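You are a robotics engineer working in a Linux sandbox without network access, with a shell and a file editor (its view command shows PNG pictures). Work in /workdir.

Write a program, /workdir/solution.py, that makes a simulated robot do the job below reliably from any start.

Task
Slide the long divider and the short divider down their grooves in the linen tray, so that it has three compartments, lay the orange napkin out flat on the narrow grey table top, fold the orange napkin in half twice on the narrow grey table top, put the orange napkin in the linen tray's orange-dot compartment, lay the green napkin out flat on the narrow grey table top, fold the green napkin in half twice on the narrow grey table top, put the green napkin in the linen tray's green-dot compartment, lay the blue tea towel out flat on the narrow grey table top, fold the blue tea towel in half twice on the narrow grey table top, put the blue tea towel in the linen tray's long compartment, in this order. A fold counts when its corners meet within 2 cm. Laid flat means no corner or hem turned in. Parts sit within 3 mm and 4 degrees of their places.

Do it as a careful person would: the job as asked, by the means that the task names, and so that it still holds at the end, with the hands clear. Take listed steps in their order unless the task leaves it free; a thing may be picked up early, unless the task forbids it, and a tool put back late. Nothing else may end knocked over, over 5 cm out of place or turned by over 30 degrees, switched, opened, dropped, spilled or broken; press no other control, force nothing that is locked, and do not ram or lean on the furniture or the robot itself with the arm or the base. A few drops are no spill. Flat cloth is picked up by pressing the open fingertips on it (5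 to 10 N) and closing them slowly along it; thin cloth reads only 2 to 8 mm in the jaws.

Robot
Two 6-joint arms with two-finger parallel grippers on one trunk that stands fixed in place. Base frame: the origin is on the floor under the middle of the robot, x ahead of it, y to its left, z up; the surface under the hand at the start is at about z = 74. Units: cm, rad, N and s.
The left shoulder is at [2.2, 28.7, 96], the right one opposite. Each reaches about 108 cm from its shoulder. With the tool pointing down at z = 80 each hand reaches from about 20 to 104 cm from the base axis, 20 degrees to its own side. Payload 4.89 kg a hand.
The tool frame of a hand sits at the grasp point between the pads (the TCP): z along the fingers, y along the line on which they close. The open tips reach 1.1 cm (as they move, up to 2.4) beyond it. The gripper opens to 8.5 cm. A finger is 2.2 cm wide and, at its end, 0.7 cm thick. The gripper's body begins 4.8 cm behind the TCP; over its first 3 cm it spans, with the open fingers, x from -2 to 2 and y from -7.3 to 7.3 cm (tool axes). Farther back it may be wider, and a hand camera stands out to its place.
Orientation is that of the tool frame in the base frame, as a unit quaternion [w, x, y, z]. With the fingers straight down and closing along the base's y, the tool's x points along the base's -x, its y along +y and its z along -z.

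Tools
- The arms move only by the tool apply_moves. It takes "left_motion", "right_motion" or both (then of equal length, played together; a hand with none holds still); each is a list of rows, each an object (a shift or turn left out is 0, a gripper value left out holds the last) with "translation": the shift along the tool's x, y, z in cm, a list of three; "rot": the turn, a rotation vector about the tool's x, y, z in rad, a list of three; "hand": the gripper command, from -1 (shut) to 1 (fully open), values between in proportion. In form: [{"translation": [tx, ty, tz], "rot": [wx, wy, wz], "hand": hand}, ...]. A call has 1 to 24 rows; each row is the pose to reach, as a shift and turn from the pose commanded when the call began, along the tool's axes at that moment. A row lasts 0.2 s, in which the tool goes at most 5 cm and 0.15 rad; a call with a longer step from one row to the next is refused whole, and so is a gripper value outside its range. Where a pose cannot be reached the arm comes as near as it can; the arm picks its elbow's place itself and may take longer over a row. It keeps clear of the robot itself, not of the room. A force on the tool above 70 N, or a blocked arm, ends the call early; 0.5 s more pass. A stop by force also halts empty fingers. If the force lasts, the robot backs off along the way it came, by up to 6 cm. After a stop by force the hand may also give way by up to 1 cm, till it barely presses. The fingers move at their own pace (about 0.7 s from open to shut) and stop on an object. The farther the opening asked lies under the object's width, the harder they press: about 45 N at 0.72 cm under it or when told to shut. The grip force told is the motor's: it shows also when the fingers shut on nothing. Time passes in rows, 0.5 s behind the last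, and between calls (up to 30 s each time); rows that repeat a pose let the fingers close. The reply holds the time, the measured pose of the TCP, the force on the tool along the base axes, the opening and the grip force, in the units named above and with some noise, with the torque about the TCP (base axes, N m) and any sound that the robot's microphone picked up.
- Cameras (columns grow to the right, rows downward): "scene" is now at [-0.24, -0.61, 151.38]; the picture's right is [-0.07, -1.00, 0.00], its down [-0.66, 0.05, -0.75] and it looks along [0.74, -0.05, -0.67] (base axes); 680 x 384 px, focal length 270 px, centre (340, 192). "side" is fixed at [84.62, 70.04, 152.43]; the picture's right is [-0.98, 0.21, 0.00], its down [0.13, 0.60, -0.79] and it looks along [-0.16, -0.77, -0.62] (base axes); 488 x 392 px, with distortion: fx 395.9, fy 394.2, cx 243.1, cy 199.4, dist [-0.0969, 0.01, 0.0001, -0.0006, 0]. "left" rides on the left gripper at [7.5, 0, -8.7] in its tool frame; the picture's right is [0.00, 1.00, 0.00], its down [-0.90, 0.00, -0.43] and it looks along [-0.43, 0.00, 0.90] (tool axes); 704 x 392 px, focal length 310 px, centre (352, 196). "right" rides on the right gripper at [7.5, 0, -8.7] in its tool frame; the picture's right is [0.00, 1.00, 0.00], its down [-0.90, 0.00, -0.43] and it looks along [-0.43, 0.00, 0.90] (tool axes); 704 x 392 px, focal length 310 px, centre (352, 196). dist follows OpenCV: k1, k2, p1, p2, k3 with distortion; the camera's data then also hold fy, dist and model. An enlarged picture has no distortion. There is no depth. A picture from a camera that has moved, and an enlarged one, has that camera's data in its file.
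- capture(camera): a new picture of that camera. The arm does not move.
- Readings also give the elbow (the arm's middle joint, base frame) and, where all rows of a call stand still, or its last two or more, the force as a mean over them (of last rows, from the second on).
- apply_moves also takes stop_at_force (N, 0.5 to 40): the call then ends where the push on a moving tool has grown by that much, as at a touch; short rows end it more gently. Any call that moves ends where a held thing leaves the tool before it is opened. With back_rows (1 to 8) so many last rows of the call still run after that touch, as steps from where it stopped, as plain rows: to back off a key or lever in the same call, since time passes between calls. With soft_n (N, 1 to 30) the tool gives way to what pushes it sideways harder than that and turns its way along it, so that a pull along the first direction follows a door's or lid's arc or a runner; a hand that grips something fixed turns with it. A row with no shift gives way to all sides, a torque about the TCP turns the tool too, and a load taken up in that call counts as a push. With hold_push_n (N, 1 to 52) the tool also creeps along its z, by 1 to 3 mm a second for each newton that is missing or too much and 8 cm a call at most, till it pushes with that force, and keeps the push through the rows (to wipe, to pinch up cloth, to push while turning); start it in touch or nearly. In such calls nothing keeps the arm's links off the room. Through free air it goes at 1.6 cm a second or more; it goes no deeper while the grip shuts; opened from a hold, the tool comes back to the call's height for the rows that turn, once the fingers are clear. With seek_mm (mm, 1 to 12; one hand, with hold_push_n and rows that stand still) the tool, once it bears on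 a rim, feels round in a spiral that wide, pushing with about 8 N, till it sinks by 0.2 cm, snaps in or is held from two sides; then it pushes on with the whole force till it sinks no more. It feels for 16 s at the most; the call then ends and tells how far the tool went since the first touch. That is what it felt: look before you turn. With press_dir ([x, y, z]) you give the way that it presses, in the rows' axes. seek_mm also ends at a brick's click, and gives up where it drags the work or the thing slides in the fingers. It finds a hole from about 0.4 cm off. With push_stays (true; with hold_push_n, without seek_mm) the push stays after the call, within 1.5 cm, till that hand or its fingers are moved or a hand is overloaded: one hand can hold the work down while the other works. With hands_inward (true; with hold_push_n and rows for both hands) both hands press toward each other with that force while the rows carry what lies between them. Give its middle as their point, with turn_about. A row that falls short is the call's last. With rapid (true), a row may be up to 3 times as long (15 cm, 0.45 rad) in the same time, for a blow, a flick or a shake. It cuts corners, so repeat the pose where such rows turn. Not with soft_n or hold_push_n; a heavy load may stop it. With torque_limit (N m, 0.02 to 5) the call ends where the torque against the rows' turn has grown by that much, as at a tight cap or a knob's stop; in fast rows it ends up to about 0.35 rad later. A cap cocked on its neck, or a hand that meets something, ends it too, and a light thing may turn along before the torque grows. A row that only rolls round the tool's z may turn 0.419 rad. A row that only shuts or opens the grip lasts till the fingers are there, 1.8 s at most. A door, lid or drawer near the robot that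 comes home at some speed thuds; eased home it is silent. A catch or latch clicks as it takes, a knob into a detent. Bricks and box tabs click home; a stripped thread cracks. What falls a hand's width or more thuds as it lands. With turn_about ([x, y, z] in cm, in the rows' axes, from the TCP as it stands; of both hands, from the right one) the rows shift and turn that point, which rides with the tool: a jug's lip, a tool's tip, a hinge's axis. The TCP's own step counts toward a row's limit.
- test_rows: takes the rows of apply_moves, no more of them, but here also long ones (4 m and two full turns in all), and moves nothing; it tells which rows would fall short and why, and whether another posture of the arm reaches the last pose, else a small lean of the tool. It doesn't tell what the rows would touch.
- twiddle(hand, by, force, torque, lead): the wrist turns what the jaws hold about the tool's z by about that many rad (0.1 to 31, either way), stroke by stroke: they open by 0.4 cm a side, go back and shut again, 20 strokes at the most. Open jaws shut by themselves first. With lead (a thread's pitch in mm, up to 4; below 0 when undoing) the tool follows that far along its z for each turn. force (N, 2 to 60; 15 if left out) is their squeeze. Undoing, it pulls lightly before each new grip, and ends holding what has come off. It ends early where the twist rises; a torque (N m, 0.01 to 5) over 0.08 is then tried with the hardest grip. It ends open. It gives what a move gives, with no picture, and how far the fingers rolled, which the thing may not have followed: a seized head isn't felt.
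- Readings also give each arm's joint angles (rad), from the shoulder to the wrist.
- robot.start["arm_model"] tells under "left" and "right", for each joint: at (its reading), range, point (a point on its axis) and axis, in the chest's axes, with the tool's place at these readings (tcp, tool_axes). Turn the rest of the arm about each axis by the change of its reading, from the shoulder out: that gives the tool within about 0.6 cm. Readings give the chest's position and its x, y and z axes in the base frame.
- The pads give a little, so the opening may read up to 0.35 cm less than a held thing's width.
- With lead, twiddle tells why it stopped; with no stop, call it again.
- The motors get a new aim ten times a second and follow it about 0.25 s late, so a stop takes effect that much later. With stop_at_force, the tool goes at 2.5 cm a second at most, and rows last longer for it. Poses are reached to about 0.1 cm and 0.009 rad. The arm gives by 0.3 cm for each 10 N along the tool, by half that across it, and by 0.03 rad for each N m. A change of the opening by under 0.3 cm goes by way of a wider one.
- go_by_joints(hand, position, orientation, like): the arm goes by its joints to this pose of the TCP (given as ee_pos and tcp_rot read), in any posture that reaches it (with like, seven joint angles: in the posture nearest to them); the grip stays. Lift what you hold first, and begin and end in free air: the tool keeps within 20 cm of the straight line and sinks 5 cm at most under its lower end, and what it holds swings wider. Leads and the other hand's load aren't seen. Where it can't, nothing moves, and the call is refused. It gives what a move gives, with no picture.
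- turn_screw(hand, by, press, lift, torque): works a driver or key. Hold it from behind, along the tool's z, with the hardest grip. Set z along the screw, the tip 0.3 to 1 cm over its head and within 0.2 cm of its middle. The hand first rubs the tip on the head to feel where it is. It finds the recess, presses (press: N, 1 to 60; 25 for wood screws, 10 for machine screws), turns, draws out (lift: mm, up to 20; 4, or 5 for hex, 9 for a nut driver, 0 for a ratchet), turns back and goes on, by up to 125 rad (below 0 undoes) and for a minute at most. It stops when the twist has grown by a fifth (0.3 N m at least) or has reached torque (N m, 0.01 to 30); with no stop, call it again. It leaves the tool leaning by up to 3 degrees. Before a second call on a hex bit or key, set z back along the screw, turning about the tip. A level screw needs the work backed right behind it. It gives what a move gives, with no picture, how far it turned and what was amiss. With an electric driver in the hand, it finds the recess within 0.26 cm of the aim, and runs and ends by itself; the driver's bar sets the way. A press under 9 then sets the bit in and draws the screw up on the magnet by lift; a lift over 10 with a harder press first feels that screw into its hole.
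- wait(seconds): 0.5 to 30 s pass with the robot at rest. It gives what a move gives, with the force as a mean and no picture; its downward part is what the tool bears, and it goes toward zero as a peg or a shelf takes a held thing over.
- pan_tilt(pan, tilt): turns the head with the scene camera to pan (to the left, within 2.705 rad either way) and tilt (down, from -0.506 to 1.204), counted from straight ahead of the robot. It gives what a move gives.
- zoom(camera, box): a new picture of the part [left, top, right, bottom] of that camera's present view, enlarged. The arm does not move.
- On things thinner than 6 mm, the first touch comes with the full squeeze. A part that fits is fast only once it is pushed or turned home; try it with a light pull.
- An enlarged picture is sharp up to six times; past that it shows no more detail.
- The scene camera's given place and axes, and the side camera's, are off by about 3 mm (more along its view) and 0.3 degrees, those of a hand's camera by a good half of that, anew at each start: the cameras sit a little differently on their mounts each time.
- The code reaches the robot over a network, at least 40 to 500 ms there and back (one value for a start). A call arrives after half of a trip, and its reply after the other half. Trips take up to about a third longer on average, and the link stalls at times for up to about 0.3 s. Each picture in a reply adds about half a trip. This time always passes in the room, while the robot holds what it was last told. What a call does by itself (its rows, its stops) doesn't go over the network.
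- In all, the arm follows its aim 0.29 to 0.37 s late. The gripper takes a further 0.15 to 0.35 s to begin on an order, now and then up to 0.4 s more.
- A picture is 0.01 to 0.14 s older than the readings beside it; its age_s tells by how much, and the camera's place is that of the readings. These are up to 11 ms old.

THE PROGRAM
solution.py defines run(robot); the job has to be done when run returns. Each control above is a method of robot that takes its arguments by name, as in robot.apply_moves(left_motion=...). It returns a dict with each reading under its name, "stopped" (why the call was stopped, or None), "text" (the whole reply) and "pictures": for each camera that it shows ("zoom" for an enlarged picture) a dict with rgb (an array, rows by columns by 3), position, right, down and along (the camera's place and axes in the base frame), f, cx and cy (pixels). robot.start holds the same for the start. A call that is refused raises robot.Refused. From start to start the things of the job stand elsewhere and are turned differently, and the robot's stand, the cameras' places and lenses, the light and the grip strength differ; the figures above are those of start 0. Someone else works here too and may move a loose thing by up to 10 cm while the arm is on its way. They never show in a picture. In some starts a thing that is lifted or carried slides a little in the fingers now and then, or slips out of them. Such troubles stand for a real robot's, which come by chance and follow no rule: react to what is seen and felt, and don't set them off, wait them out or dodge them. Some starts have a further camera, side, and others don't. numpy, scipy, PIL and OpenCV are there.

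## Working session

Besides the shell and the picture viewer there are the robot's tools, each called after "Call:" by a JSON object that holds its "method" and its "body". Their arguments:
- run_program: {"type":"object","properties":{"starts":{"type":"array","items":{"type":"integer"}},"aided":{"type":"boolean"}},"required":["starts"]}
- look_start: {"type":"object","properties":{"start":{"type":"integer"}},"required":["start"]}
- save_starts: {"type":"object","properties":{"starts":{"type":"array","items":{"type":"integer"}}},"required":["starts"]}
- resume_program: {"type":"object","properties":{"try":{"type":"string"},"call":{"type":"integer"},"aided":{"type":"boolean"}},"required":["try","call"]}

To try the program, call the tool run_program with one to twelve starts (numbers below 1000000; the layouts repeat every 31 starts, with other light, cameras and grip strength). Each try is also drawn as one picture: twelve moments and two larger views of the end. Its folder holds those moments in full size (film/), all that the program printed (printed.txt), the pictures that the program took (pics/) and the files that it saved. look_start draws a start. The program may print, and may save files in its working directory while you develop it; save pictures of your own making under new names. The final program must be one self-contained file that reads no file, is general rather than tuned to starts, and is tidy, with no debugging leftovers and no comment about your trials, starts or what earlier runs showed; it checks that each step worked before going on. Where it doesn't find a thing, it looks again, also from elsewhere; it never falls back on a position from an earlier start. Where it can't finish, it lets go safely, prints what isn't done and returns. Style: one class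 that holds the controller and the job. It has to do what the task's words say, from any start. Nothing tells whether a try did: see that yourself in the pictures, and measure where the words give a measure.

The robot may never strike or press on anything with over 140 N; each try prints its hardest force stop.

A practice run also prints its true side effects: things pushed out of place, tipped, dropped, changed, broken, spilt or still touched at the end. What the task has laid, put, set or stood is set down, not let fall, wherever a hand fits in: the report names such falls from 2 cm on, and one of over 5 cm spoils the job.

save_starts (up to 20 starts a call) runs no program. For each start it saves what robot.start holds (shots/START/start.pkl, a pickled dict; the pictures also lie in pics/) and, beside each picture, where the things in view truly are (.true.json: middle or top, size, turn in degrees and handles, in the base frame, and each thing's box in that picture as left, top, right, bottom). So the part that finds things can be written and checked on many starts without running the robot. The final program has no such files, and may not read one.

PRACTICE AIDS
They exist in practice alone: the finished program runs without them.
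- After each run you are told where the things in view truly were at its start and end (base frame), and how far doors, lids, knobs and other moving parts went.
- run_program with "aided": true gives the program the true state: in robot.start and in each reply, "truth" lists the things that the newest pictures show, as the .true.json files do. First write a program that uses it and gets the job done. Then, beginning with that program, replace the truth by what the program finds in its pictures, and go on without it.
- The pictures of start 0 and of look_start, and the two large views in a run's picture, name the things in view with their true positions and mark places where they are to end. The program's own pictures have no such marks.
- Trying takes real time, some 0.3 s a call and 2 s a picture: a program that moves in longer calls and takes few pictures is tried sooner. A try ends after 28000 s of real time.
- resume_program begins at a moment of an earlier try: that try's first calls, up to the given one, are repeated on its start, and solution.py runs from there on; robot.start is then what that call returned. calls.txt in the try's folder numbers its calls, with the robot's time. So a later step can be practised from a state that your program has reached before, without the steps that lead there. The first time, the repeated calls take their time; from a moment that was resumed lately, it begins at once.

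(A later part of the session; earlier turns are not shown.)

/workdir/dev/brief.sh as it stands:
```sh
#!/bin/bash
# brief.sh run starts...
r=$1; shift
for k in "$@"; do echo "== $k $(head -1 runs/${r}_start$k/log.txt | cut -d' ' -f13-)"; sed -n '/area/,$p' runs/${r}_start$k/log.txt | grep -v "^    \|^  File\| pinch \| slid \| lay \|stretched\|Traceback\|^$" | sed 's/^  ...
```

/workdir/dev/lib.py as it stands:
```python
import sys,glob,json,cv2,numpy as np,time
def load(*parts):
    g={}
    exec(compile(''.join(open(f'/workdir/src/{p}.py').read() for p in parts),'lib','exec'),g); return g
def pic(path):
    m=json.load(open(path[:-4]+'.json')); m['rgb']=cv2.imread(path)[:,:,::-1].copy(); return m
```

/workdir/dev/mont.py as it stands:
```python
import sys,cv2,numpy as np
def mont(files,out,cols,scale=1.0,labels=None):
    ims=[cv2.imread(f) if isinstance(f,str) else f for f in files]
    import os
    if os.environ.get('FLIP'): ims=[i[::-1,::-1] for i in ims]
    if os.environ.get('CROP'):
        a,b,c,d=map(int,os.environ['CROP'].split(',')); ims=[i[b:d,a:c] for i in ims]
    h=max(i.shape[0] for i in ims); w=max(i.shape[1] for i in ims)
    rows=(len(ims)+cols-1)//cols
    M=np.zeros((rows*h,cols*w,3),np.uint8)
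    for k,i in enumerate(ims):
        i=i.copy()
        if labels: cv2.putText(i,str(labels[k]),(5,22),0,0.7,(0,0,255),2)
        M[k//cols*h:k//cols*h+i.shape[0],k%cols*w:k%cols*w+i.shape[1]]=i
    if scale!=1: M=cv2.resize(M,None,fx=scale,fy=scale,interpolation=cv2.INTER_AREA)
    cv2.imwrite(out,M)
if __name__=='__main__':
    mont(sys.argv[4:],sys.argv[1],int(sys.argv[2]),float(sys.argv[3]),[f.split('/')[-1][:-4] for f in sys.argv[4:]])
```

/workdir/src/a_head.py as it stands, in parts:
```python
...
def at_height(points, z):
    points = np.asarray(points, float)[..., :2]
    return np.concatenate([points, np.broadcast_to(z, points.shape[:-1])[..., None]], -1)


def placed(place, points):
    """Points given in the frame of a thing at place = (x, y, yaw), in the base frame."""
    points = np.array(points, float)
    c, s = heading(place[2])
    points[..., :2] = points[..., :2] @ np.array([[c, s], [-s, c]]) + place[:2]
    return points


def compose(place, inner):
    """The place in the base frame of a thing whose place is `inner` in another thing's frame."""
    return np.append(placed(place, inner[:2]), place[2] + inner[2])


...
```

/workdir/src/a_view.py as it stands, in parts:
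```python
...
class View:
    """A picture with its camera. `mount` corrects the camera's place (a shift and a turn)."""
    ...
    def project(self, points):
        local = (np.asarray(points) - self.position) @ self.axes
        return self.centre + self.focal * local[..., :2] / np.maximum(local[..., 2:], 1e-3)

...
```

View /tmp/m.png

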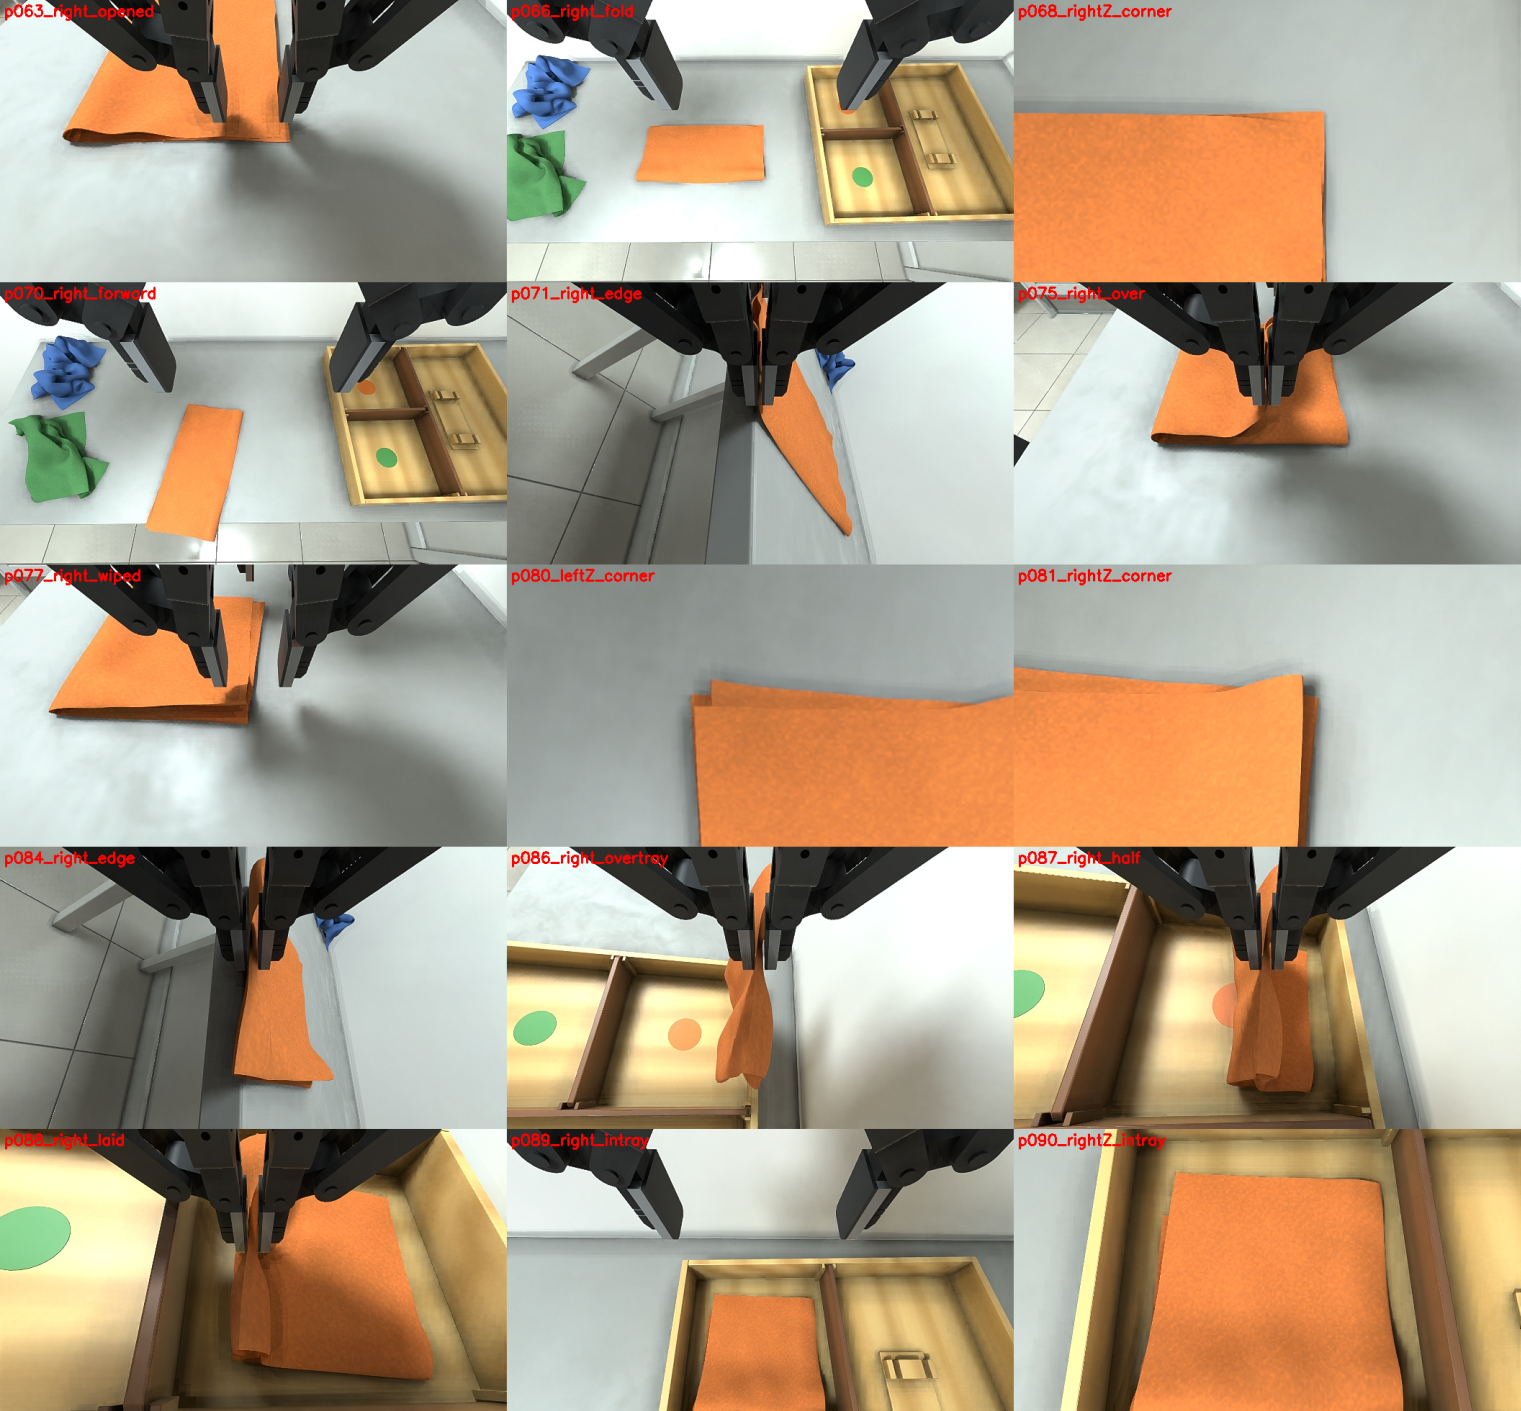

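```bash
cd /workdir; SKIP=" aim \| folded " dev/brief.sh 028 2 5 4 9 16 24; grep -B3 "Trouble" runs/028_start2/log.txt runs/028_start2/log.txt | head; grep "line" runs/028_start{2,5,4,9,16,24}/log.txt | awk '{print $1,$5,$7}' | tr '\n' ' '
```

```text
== 2 orange napkin
182 p16 area -38.66 11.75 -13.46
188 p19 STATE 0 226 [20.47,14.95] 1.18,1.87,0.91,2.27
188 p19 hold 1.24 [False,True]
224 p24 STATE 1 560 [26.76,27.2] 0.64,0.83,0.54,1.23
224 p24 clean 5.12
236 p26 forward [[84.41,0.87],[57.87,-0.12],[58.38,-26.85],[83.63,-26.38]]
248 p26 edge left [59.44,-1.56,74.39,-1.65,1.08,-0.15] F [-0.07,0.1,0.94] gap 0.17 gf 19.8
248 p26 edge right [59.32,-25.82,74.63,1.63,1.08,0.14] F [-0.06,0.12,-0.34] gap 0.17 gf 20.3
267 p31 STATE 2 733 [27.99,27.42] 0.56,0.76,0.5,0.4
278 p35 forward [[85.63,0.38],[58.13,0.23],[58.62,-26.88],[86.13,-26.88]]
290 p35 edge left [59.41,-1.06,74.3,-1.65,1.07,-0.15] F [0.21,0.14,-0.01] gap 0.13 gf 20.8
290 p35 edge right [59.54,-25.4,74.54,1.64,1.08,0.15] F [0.35,0.1,0.14] gap 0.15 gf 20.8
290 p36 fold 27.47 [1.28,1.2] 24.14 2.09
309 p44 FOLD expected 13.74 27.11 372.94 [76.62,-13.36,0.02] [14.08,27.82] [0.69,0.91,1.27,0.65,0.67,0.63,0.76,0.44] [[83.3,0.4,74.1],[69.7,0.3,74.1],[70.7,-27.4,74.1],[84.0,-26.9,74.3]]
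324 p48 forward [[86.6,-3.44],[58.89,1.11],[57.63,-12.85],[84.88,-16.99]]
<run_path>.Trouble: the arms would meet
== 5 green napkin
192 p16 area -44.08 13.84 -15.12
198 p19 STATE 0 239 [24.88,14.91] 1.73,1.26,2.18,1.15
198 p19 hold 1.71 [True,False]
216 p21 STATE 1 250 [25.17,14.34] 1.51,1.41,2.19,1.35
216 p21 hold 1.84 [True,False]
225 p21 STOP stopped in row 6 (right hand): the held thing left the tool
251 p26 STATE 2 428 [22.49,30.64] 1.3,0.83,0.44,2.78
251 p26 hold 4.13 [True,True]
281 p31 STATE 3 718 [27.96,27.61] 0.99,0.53,0.87,0.48
281 p31 clean 6.12
291 p33 forward [[85.13,-1.63],[58.38,-1.63],[58.38,-28.63],[85.88,-28.84]]
308 p33 edge left [59.48,-2.94,74.35,-1.64,1.07,-0.15] F [0.07,0.16,0.52] gap 0.14 gf 42.3
308 p33 edge right [59.42,-27.36,74.46,1.64,1.08,0.15] F [0.68,-0.04,2.51] gap 0.21 gf 14.4
326 p38 STATE 4 729 [27.99,27.25] 0.47,0.82,0.49,0.6
337 p42 forward [[85.38,-1.38],[58.69,-1.63],[59.38,-28.63],[85.38,-28.38]]
349 p42 edge left [59.4,-2.84,74.45,-1.65,1.07,-0.15] F [0.4,-0.02,0.54] gap 0.16 gf 34.6
349 p42 edge right [59.66,-27.14,74.16,1.64,1.08,0.14] F [0.17,-0.06,-0.02] gap 1.11 gf 41.9
349 p43 fold 27.17 [1.2,1.48] 24.09 2.34
367 p51 FOLD expected 13.59 27.0 374.88 [77.08,-14.75,-0.03] [14.09,28.03] [1.0,0.7,0.75,0.76,0.83,0.51,0.67,0.5] [[70.5,-0.7,74.3],[69.8,-28.5,74.5],[83.0,-28.7,75.3],[84.1,-1.2,74.1]]
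382 p55 forward [[86.7,-4.97],[59.65,3.31],[57.38,-10.54],[83.37,-18.12]]
<run_path>.Trouble: the arms would meet
== 4 green napkin
203 p16 area -38.33 18.25 -10.04
209 p19 STATE 0 237 [24.79,14.84] 1.89,1.37,2.0,1.33
209 p19 hold 1.72 [True,False]
220 p19 STOP stopped in row 1 (right hand): the held thing left the tool
225 p21 STATE 1 269 [24.35,15.91] 1.5,1.93,1.64,1.2
225 p21 hold 1.75 [True,False]
260 p26 STATE 2 536 [26.56,27.33] 0.53,0.83,0.59,1.67
260 p26 clean 4.86
272 p28 forward [[84.81,2.63],[58.38,3.12],[58.13,-23.63],[70.82,-23.88]]
283 p28 edge left [59.74,1.94,74.42,-1.64,1.07,-0.15] F [0.22,-0.1,1.02] gap 0.17 gf 23.2
283 p28 edge right [59.47,-22.5,74.26,1.65,1.07,0.15] F [0.27,0.29,1.02] gap 0.19 gf 23.0
301 p33 STATE 3 711 [28.22,26.79] 0.82,0.6,0.86,0.92
301 p33 clean 5.79
311 p35 forward [[85.37,3.13],[58.38,3.38],[58.13,-23.37],[85.38,-23.63]]
327 p35 edge left [59.57,2.14,74.41,-1.64,1.07,-0.15] F [0.05,-0.12,0.01] gap 0.14 gf 22.5
327 p35 edge right [59.54,-22.29,74.4,1.64,1.08,0.15] F [0.27,-0.01,0.99] gap 0.23 gf 8.1
346 p40 STATE 4 733 [27.97,27.52] 0.64,0.71,0.74,0.96
346 p40 clean 6.18
355 p42 forward [[85.87,3.88],[58.13,3.63],[58.38,-23.63],[85.63,-23.38]]
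366 p42 edge left [59.58,2.23,74.45,-1.64,1.08,-0.14] F [0.01,-0.15,0.05] gap 0.16 gf 22.6
366 p42 edge right [59.4,-22.38,74.51,1.64,1.07,0.15] F [0.18,0.13,0.14] gap 0.2 gf 23.0
384 p47 STATE 5 733 [28.01,27.29] 0.75,0.44,0.79,0.81
394 p51 forward [[85.63,3.38],[58.38,3.38],[58.38,-23.63],[85.63,-23.63]]
410 p51 edge left [59.25,1.91,74.29,-1.64,1.07,-0.16] F [0.14,-0.01,-0.02] gap 0.14 gf 22.6
410 p51 edge right [59.43,-22.53,74.2,1.64,1.08,0.14] F [0.19,-0.09,-0.08] gap 0.16 gf 14.3
410 p52 fold 27.64 [1.2,1.52] 24.23 0.05
427 p60 FOLD expected 13.82 27.0 366.75 [78.5,-10.12,-0.0] [13.75,27.5] [0.69,0.59,0.81,0.81,0.69,0.41,0.48,0.59] [[85.0,4.0,74.2],[71.7,3.8,74.1],[72.0,-23.7,74.2],[85.5,-23.4,74.1]]
441 p64 forward [[84.62,7.6],[57.94,0.89],[60.83,-13.35],[87.37,-6.31]]
<run_path>.Trouble: the arms would meet
== 9 orange napkin
188 p16 area -36.94 11.76 -12.59
193 p19 STATE 0 185 [19.76,14.29] 0.99,1.52,1.88,1.82
193 p19 grab right [86.75,-22.75]
216 p20 trail right 17.6
227 p22 STATE 1 248 [21.63,15.85] 2.55,1.99,0.61,1.39
227 p22 hold 3.15 [True,True]
259 p27 STATE 2 625 [26.18,27.32] 0.21,0.69,0.35,0.5
259 p27 clean 6.37
269 p29 forward [[85.37,0.63],[58.15,0.88],[58.38,-26.13],[81.35,-25.63]]
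284 p29 edge left [59.43,-0.26,74.52,-1.64,1.08,-0.15] F [0.08,-0.29,-0.1] gap 0.19 gf 5.9
284 p29 edge right [59.54,-25.02,74.2,1.64,1.08,0.15] F [0.21,-0.22,-0.08] gap 0.15 gf 29.7
302 p34 STATE 3 726 [28.13,27.24] 0.41,0.4,0.72,0.51
311 p38 forward [[85.37,0.63],[58.38,0.88],[58.88,-26.13],[85.13,-26.38]]
321 p38 edge left [59.37,-0.35,74.42,-1.64,1.08,-0.15] F [0.14,0.12,0.63] gap 0.15 gf 18.4
321 p38 edge right [59.34,-24.9,74.42,1.64,1.08,0.14] F [0.39,-0.03,-0.18] gap 0.15 gf 30.4
321 p39 fold 27.12 [1.2,1.47] 24.35 0.96
337 p47 FOLD expected 13.56 27.0 363.31 [78.91,-13.25,-0.02] [13.93,27.97] [0.86,1.06,0.98,1.24,0.86,0.44,0.65,0.83] [[86.3,-0.2,74.8],[72.7,0.5,75.5],[72.3,-27.2,74.1],[86.1,-26.8,74.1]]
350 p51 forward [[86.13,-3.88],[58.85,1.12],[57.63,-12.87],[84.37,-17.55]]
<run_path>.Trouble: the arms would meet
== 16 green napkin
196 p16 area -38.98 18.75 -10.12
202 p19 STATE 0 240 [24.95,14.91] 1.93,1.35,1.69,1.2
202 p19 hold 1.75 [True,False]
239 p24 STATE 1 487 [27.13,26.9] 0.64,0.86,1.0,0.59
239 p24 hold 3.71 [True,False]
271 p29 STATE 2 614 [24.82,27.3] 0.62,0.75,0.43,0.85
271 p29 clean 6.55
282 p31 forward [[82.12,3.88],[58.38,3.38],[58.63,-23.63],[81.1,-23.12]]
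295 p31 edge left [59.56,2.1,74.34,-1.64,1.07,-0.15] F [-0.16,0.2,0.75] gap 0.85 gf 17.0
295 p31 edge right [59.5,-22.31,74.26,1.64,1.07,0.15] F [0.17,0.2,-0.03] gap 0.16 gf 25.2
315 p36 STATE 3 721 [28.0,27.0] 0.59,0.49,0.76,0.33
327 p40 forward [[85.38,2.81],[59.13,3.13],[58.84,-23.83],[85.38,-24.13]]
340 p40 edge left [59.55,1.8,74.41,-1.65,1.07,-0.15] F [-0.07,0.07,0.07] gap 1.12 gf 24.0
340 p40 edge right [59.53,-22.54,74.39,1.65,1.07,0.15] F [0.17,-0.05,0.53] gap 0.18 gf 24.6
340 p41 fold 27.25 [1.62,1.2] 24.14 0.0
359 p49 FOLD expected 13.63 26.96 366.56 [78.63,-10.38,-0.0] [14.0,27.5] [0.77,0.6,0.6,0.96,0.59,0.6,0.41,0.6] [[84.6,3.0,75.6],[71.7,3.4,74.1],[71.8,-24.1,74.2],[85.4,-24.0,74.1]]
374 p53 forward [[84.38,7.62],[57.38,1.36],[60.19,-12.62],[87.3,-6.06]]
<run_path>.Trouble: the arms would meet
== 24 green napkin
193 p16 area -53.74 9.1 -22.32
198 p19 STATE 0 241 [25.04,15.0] 1.78,1.38,1.68,1.2
198 p19 hold 1.74 [True,False]
231 p24 STATE 1 435 [22.05,32.93] 0.54,2.08,2.99,0.81
231 p24 hold 2.85 [False,False]
245 p24 STOP stopped in row 1 (left hand): the held thing left the tool
250 p26 STATE 2 451 [26.56,26.96] 0.52,1.35,1.62,1.54
250 p26 hold 2.45 [False,False]
282 p31 STATE 3 577 [22.69,27.0] 0.29,0.53,0.84,0.61
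282 p31 clean 6.13
291 p33 forward [[80.11,-8.63],[58.38,-8.88],[58.38,-35.63],[80.13,-35.63]]
306 p33 edge left [59.52,-10.18,74.4,-1.65,1.07,-0.15] F [0.42,-0.04,0.88] gap 0.18 gf 28.8
306 p33 edge right [59.64,-34.32,74.61,1.64,1.07,0.15] F [0.0,-0.12,-0.07] gap 0.2 gf 6.0
323 p38 STATE 4 671 [28.96,26.37] 0.38,0.98,0.22,0.68
323 p38 clean 5.26
332 p40 forward [[84.63,-7.13],[58.08,-8.88],[58.38,-35.87],[84.88,-34.13]]
342 p40 edge left [59.41,-10.26,74.48,-1.64,1.08,-0.15] F [0.4,-0.02,2.67] gap 0.14 gf 28.4
342 p40 edge right [59.54,-34.47,74.47,1.64,1.07,0.14] F [0.34,0.0,0.2] gap 0.18 gf 29.1
359 p45 STATE 5 731 [27.74,27.52] 0.78,0.38,0.82,0.5
368 p49 forward [[85.62,-8.63],[58.38,-8.76],[58.88,-35.75],[85.88,-35.63]]
376 p51 forward [[85.38,-8.63],[58.38,-8.88],[58.63,-35.87],[85.63,-35.88]]
386 p51 edge left [59.45,-10.17,74.4,-1.64,1.08,-0.14] F [0.35,0.15,2.04] gap 0.13 gf 28.5
386 p51 edge right [59.47,-34.6,74.33,1.64,1.07,0.14] F [0.13,0.24,0.36] gap 0.17 gf 16.9
386 p52 fold 27.42 [1.74,1.2] 24.23 7.29
401 p60 FOLD expected 13.71 27.01 366.25 [72.01,-22.7,-0.02] [14.18,27.96] [0.43,0.65,1.5,1.16,0.42,0.37,0.66,0.77] [[79.1,-9.2,75.0],[65.5,-8.7,75.4],[65.8,-36.4,74.1],[79.0,-36.3,74.1]]
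414 p64 forward [[85.3,-12.45],[59.86,-1.14],[56.88,-16.47],[80.96,-25.59]]
<run_path>.Trouble: the arms would meet
runs/028_start2/log.txt-    self.move(**routes)
runs/028_start2/log.txt-    ~~~~~~~~~^^^^^^^^^^
runs/028_start2/log.txt-  File "solution.py", line 693, in move
runs/028_start2/log.txt:    raise Trouble("the arms would meet")
runs/028_start2/log.txt:<run_path>.Trouble: the arms would meet
--
runs/028_start2/log.txt-    self.move(**routes)
runs/028_start2/log.txt-    ~~~~~~~~~^^^^^^^^^^
runs/028_start2/log.txt-  File "solution.py", line 693, in move
runs/028_start2/log.txt:    raise Trouble("the arms would meet")
runs/028_start2/log.txt: 1516, run runs/028_start2/log.txt: 1320, fold runs/028_start2/log.txt: 1086, bring_forward runs/028_start2/log.txt: 1050, slide runs/028_start2/log.txt: 712, travel runs/028_start2/log.txt: 693, move runs/028_start5/log.txt: 1516, run runs/028_start5/log.txt: 1320, fold runs/028_start5/log.txt: 1086, bring_forward runs/028_start5/log.txt: 1050, slide runs/028_start5/log.txt: 712, travel runs/028_start5/log.txt: 693, move runs/028_start4/log.txt: 1516, run runs/028_start4/log.txt: 1320, fold runs/028_start4/log.txt: 1086, bring_forward runs/028_start4/log.txt: 1050, slide runs/028_start4/log.txt: 712, travel runs/028_start4/log.txt: 693, move runs/028_start9/log.txt: 1516, run runs/028_start9/log.txt: 1320, fold runs/028_start9/log.txt: 1086, bring_forward runs/028_start9/log.txt: 1050, slide runs/028_start9/log.txt: 712, travel runs/028_start9/log.txt: 693, move runs/028_start16/log.txt: 1516, run runs/028_start16/log.txt: 1320, fold runs/028_start16/log.txt: 1086, bring_forward runs/028_start16/log.txt: 1050, slide runs/028_start16/log.txt: 712, travel runs/028_start16/log.txt: 693, move runs/028_start24/log.txt: 1516, run runs/028_start24/log.txt: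 1320, fold runs/028_start24/log.txt: 1086, bring_forward runs/028_start24/log.txt: 1050, slide runs/028_start24/log.txt: 712, travel runs/028_start24/log.txt: 693, move 
```

```bash
cd /workdir; f(){ ls runs/028_start$1/p$2*.png; }; FLIP=1 python3 dev/mont.py /tmp/m.png 3 0.72 $(f 1 087) $(f 1 091) $(f 1 093) $(f 1 094) $(f 1 102) $(f 1 103) $(f 8 075) $(f 8 084) $(f 8 085) $(f 13 086) $(f 13 095) $(f 13 096) $(f 1 105) $(f 10 014) $(f 11 014)
```

```text
(no output)
```

View /tmp/m.png

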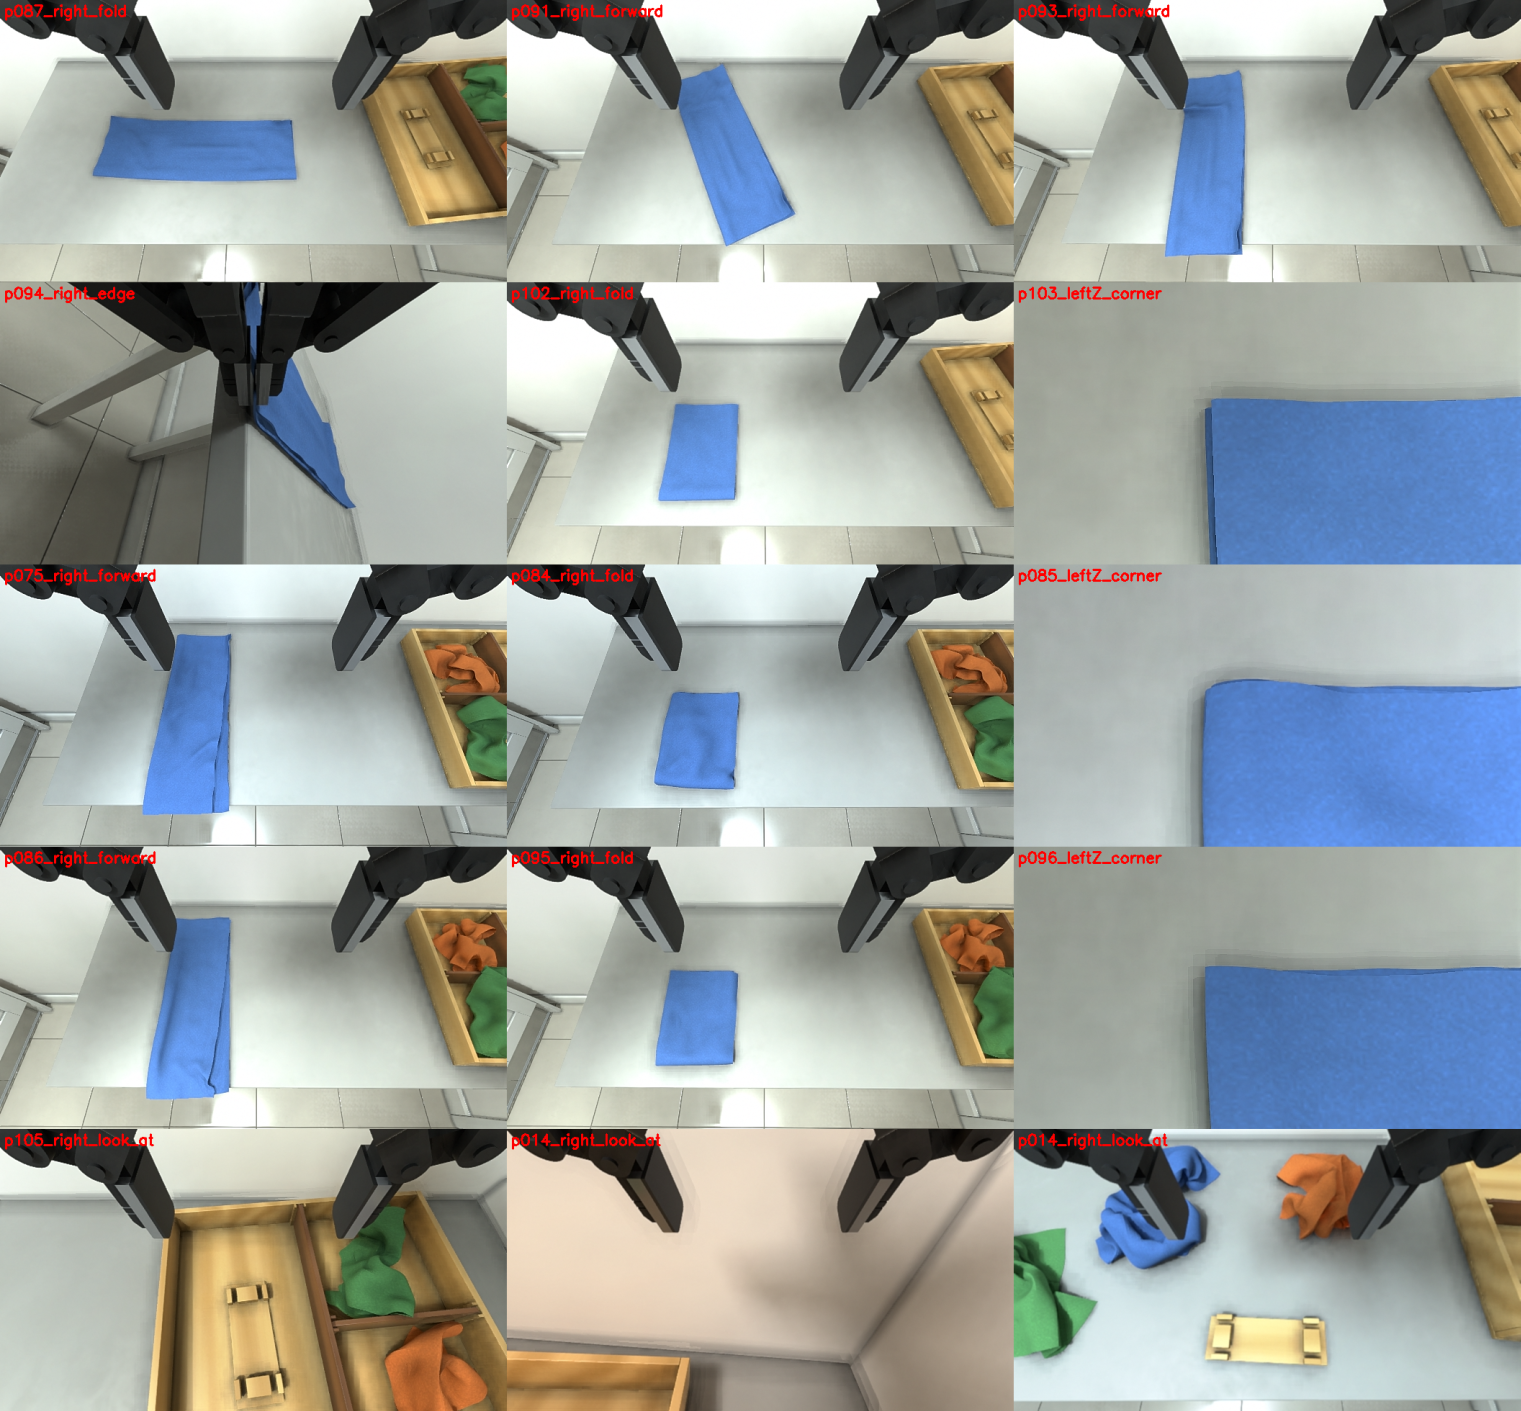

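```bash
cd /workdir; for k in 0 4 24 1 13; do echo "== $k"; awk '/FOLD/{n++} n==1' runs/028_start$k/log.txt | grep "slid" | cut -c1-150 | head -4; done; sed -n '/ c2[34][0-9] /p' runs/028_start0/log.txt | head -0; sed -n 232,242p runs/028_start0/calls.txt | cut -c1-300
```

```text
== 0
 430.5   716 c234 p68 slid left [62.62, -6.48, 74.27, 0.39, 0.01, -0.25] F [0.7, -0.2, 2.7] gap 0.0 gf 36.1
 430.5   716 c234 p68 slid right [80.74, -6.06, 74.37, 1.19, 0.01, 0.25] F [1.6, 0.0, 5.6] gap 0.01 gf 36.3
== 4
 438.2   725 c238 p62 slid right [62.54, 0.02, 74.44, -0.39, 0.01, 0.25] F [0.6, -0.1, -0.9] gap 0.01 gf 18.8
 438.2   725 c238 p62 slid left [80.69, -0.21, 74.4, -1.19, 0.01, -0.26] F [1.7, 0.2, 4.3] gap 0.0 gf 19.0
    self.slide(spots, places)
  File "solution.py", line 1050, in slide
== 24
 410.9   674 c238 p62 slid left [62.69, -8.89, 74.3, 0.39, 0.01, -0.25] F [-0.1, -0.1, 5.1] gap 0.04 gf 23.1
 410.9   674 c238 p62 slid right [80.9, -8.46, 74.29, 1.2, 0.0, 0.25] F [1.9, -0.6, 3.8] gap 0.0 gf 23.4
    self.slide(spots, places)
  File "solution.py", line 1050, in slide
== 1
 610.2  1264 c330 p89 slid right [65.38, 13.4, 74.27, -0.37, 0.0, 0.25] F [0.4, 0.3, -0.4] gap 0.01 gf 24.6
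 610.2  1264 c330 p89 slid left [94.47, 13.12, 74.41, -1.17, 0.03, -0.26] F [0.7, 0.4, 2.6] gap 0.0 gf 26.0
 620.7  1279 c335 p91 slid right [65.39, 13.22, 74.19, 0.22, 0.0, -0.0] F [-0.2, -1.4, 4.4] gap 0.0 gf 25.7
 620.7  1279 c335 p91 slid left [94.58, 13.21, 74.27, -0.59, 0.1, -0.03] F [0.5, -0.5, 3.2] gap 0.0 gf 25.4
== 13
 599.9  1159 c312 p82 slid right [65.27, 13.28, 74.31, -0.38, 0.0, 0.25] F [-0.1, 0.0, 2.1] gap 0.02 gf 29.0
 599.9  1159 c312 p82 slid left [94.25, 13.0, 74.46, -1.18, 0.03, -0.26] F [-0.1, 0.4, 0.2] gap 0.01 gf 26.7
 610.8  1173 c317 p84 slid right [65.38, 13.03, 74.16, 0.33, 0.01, 0.0] F [0.4, -1.2, 4.1] gap 0.0 gf 28.4
 610.8  1173 c317 p84 slid left [94.46, 13.07, 74.27, -0.48, 0.1, -0.03] F [-1.0, -0.1, 4.7] gap 0.0 gf 27.1
232 421.5 s zoom
233 424.9 s apply_moves
234 430.5 s apply_moves
235 433.8 s apply_moves
236 434.0 s capture
237 434.3 s capture
238 438.8 s apply_moves
239 440.1 s apply_moves
240 443.8 s apply_moves
241 444.8 s apply_moves
242 445.1 s capture
```

```bash
cd /workdir; f(){ ls runs/028_start$1/p$2*.png; }; FLIP=1 python3 dev/mont.py /tmp/m.png 4 0.55 $(f 1 079) $(f 1 084) $(f 1 085) $(f 1 089) $(f 5 043) $(f 5 048) $(f 5 049) $(f 5 053) $(f 8 068) $(f 8 069) $(f 16 050) $(f 16 051) $(f 13 081) $(f 13 082) $(f 9 048) $(f 9 049) $(f 24 061) $(f 24 062) $(f 2 045) $(f 2 046)
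```

```text
(no output)
```

View /tmp/m.png

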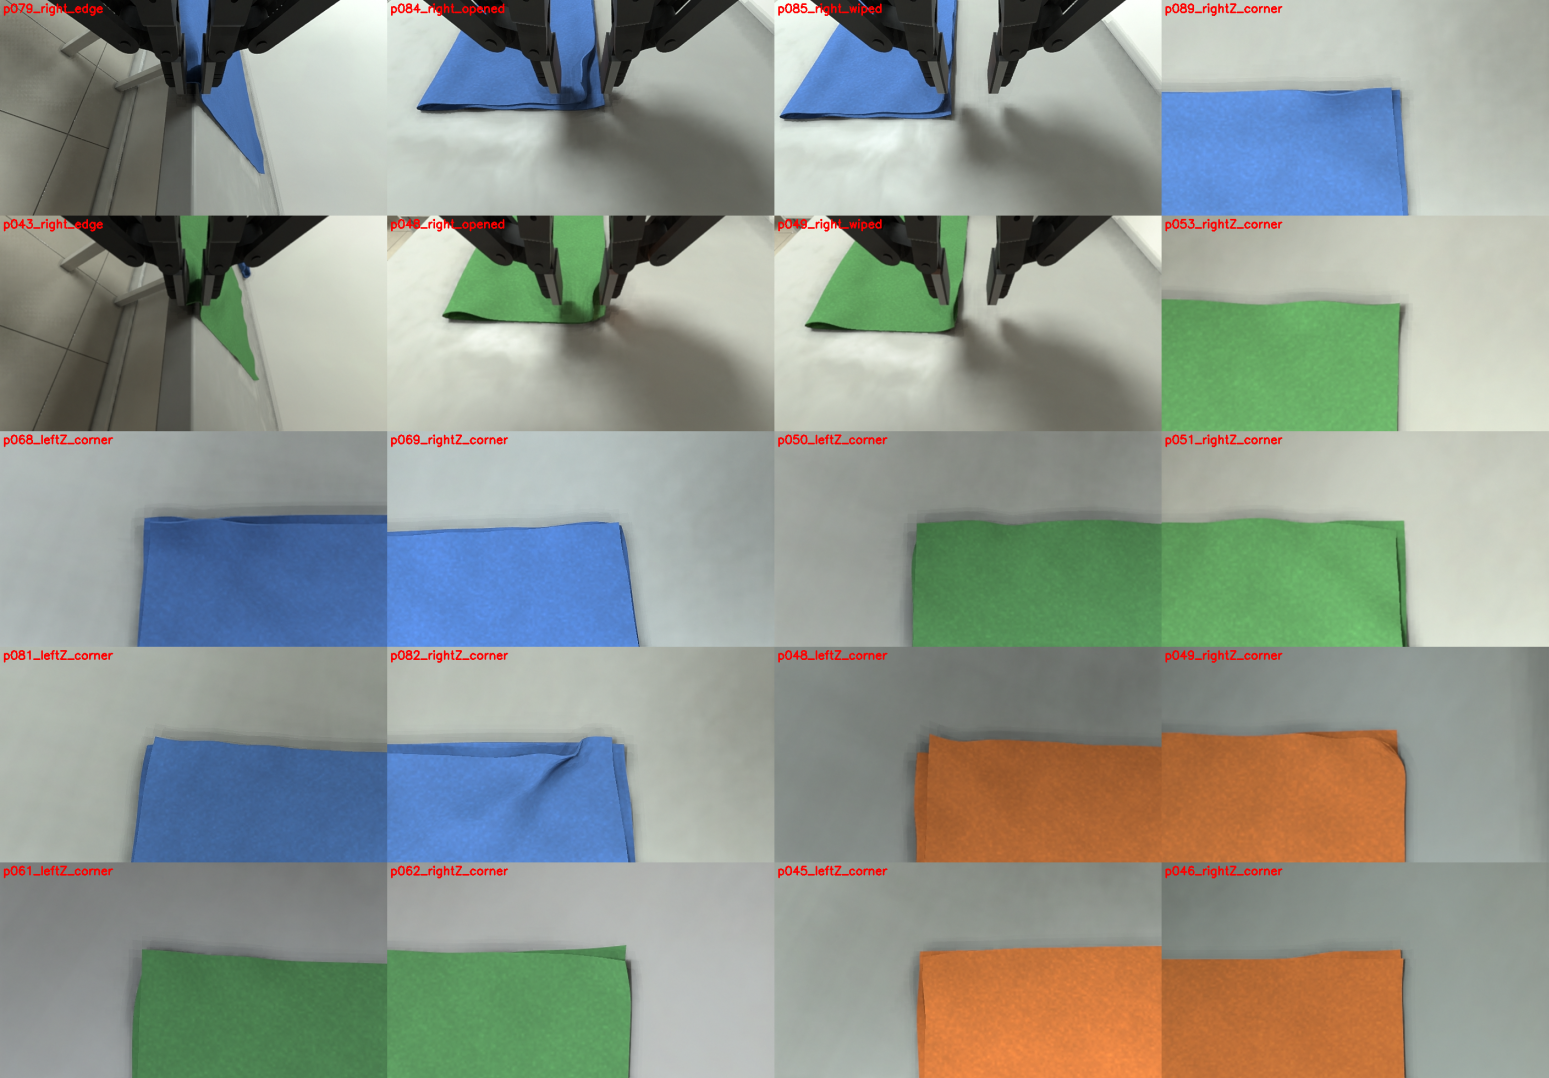

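```bash
cd /workdir; f(){ k=$1; shift; for p in "$@"; do cp runs/028_start$k/top0$p.png /tmp/s${k}_$p.png; echo /tmp/s${k}_$p.png; done; }; python3 dev/mont.py /tmp/m.png 5 0.62 $(f 13 27 32 37 42 47 52 57 62 67) $(f 8 27 32 37 42 47) $(f 1 47 52 57 62 67) $(f 0 36 38) $(f 4 33 40) $(f 24 38 45)
```

```text
(no output)
```

View /tmp/m.png

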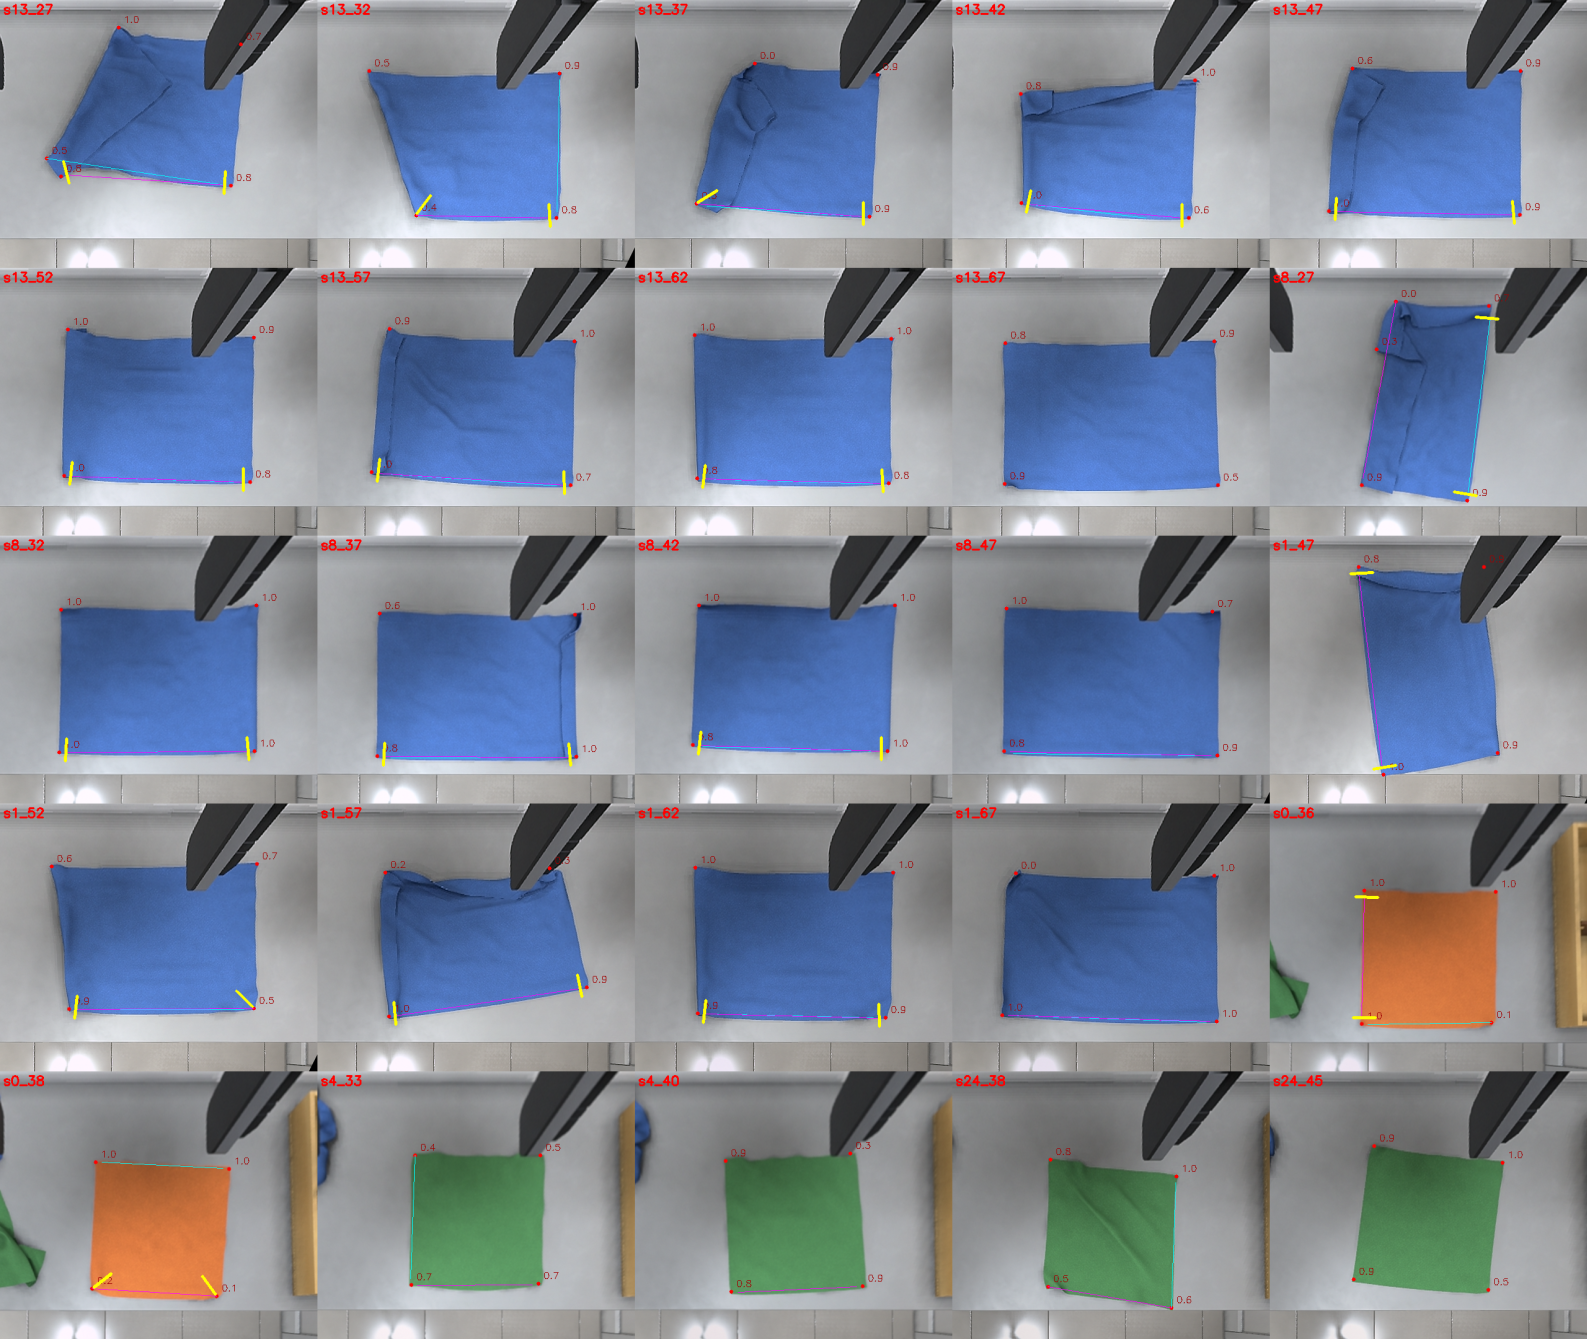

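```bash
cd /workdir; cat > /tmp/moved.py <<'E'
import glob,json,numpy as np,os
n=0
for d in sorted(glob.glob('runs/0[12]*_start*')):
    J=sorted(glob.glob(d+'/p0*.json'))
    if len(J)<5: continue
    n+=1; last={}
    for j in J:
        T=json.load(open(j)).get('truth',{}); k=int(os.path.basename(j)[1:4])
        for name in ('linen tray','divider stand','green napkin','blue tea towel','orange napkin'):
            if name in T:
                c=np.array(T[name]['centre'][:2]) if 'centre' in T[name] else None
                if c is None: continue
                if name in last and np.hypot(*(c-last[name]))>2 and (name=='linen tray' or (k<=12 and int(d[5:8])>=19)): print(d,os.path.basename(j),name,last[name],c)
                last[name]=c
print(n)
E
python3 /tmp/moved.py | tail -30
cat > /tmp/st.py <<'E'
import sys,re; sys.path.insert(0,'/tmp')
from t import *
files=[]
for run,p in [('028_start1',105),('028_start8',87),('028_start13',98),('028_start0',16),('028_start2',16),('028_start5',16),('028_start4',16),('028_start9',16),('028_start24',16),('027_start11',16),('027_start10',16),('028_start16',16)]:
    P=pic(glob.glob(f'/workdir/runs/{run}/p{p:03d}*.png')[0]); v=m.View(P,np.array(P['white'],np.float32),np.array(P['mount']))
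    t=P['truth']['linen tray']; pl=m.compose(np.array([*t['centre'][:2],np.radians(t['yaw'])]),(8,0,0))
    X,Y=np.meshgrid(np.arange(-10,10,0.06),np.arange(-12,12,0.06))
    Q=v.project(m.at_height(m.placed(pl,np.stack([X,Y],-1)),76.0)).astype(np.float32)
    im=np.clip(cv2.remap(v.rgb,Q[...,0],Q[...,1],cv2.INTER_CUBIC)[:,:,::-1]*255,0,255).astype(np.uint8)
    cv2.imwrite(run+'.png',im); files.append(run+'.png')
mont(files,'/tmp/m.png',6,0.75)
E
python3 /tmp/st.py
```

```text
runs/019_start0 p012_left_survey.json divider stand [ 68.7 -13.7] [ 82.1 -64.8]
runs/019_start1 p012_left_survey.json divider stand [69.1 -8.7] [ 82.6 -54.3]
runs/019_start11 p012_left_survey.json divider stand [ 67.5 -17. ] [ 91.7 -66.8]
runs/019_start13 p012_left_survey.json divider stand [70.8 -9.3] [ 82.1 -67. ]
runs/019_start14 p012_left_survey.json divider stand [ 68.8 -19.4] [ 75.2 -61.1]
runs/019_start16 p012_left_survey.json divider stand [ 68.9 -14.3] [ 81.7 -67.1]
runs/019_start2 p012_left_survey.json divider stand [ 67.  -12.6] [ 82.7 -65.6]
runs/019_start3 p012_left_survey.json divider stand [72.1 -8. ] [ 84.  -54.5]
runs/019_start4 p012_left_survey.json divider stand [ 68.5 -10.8] [ 81.3 -65.6]
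runs/019_start5 p012_left_survey.json divider stand [ 69.5 -23.3] [ 81.3 -72.5]
runs/019_start6 p012_left_survey.json divider stand [ 71.9 -11.4] [ 83.6 -72. ]
runs/019_start8 p012_left_survey.json divider stand [69.4 -7.5] [ 81.3 -66.2]
runs/023_start7 p011_right_fit_divider.json orange napkin [ 80.6 -20.8] [ 80.8 -46.6]
111
```

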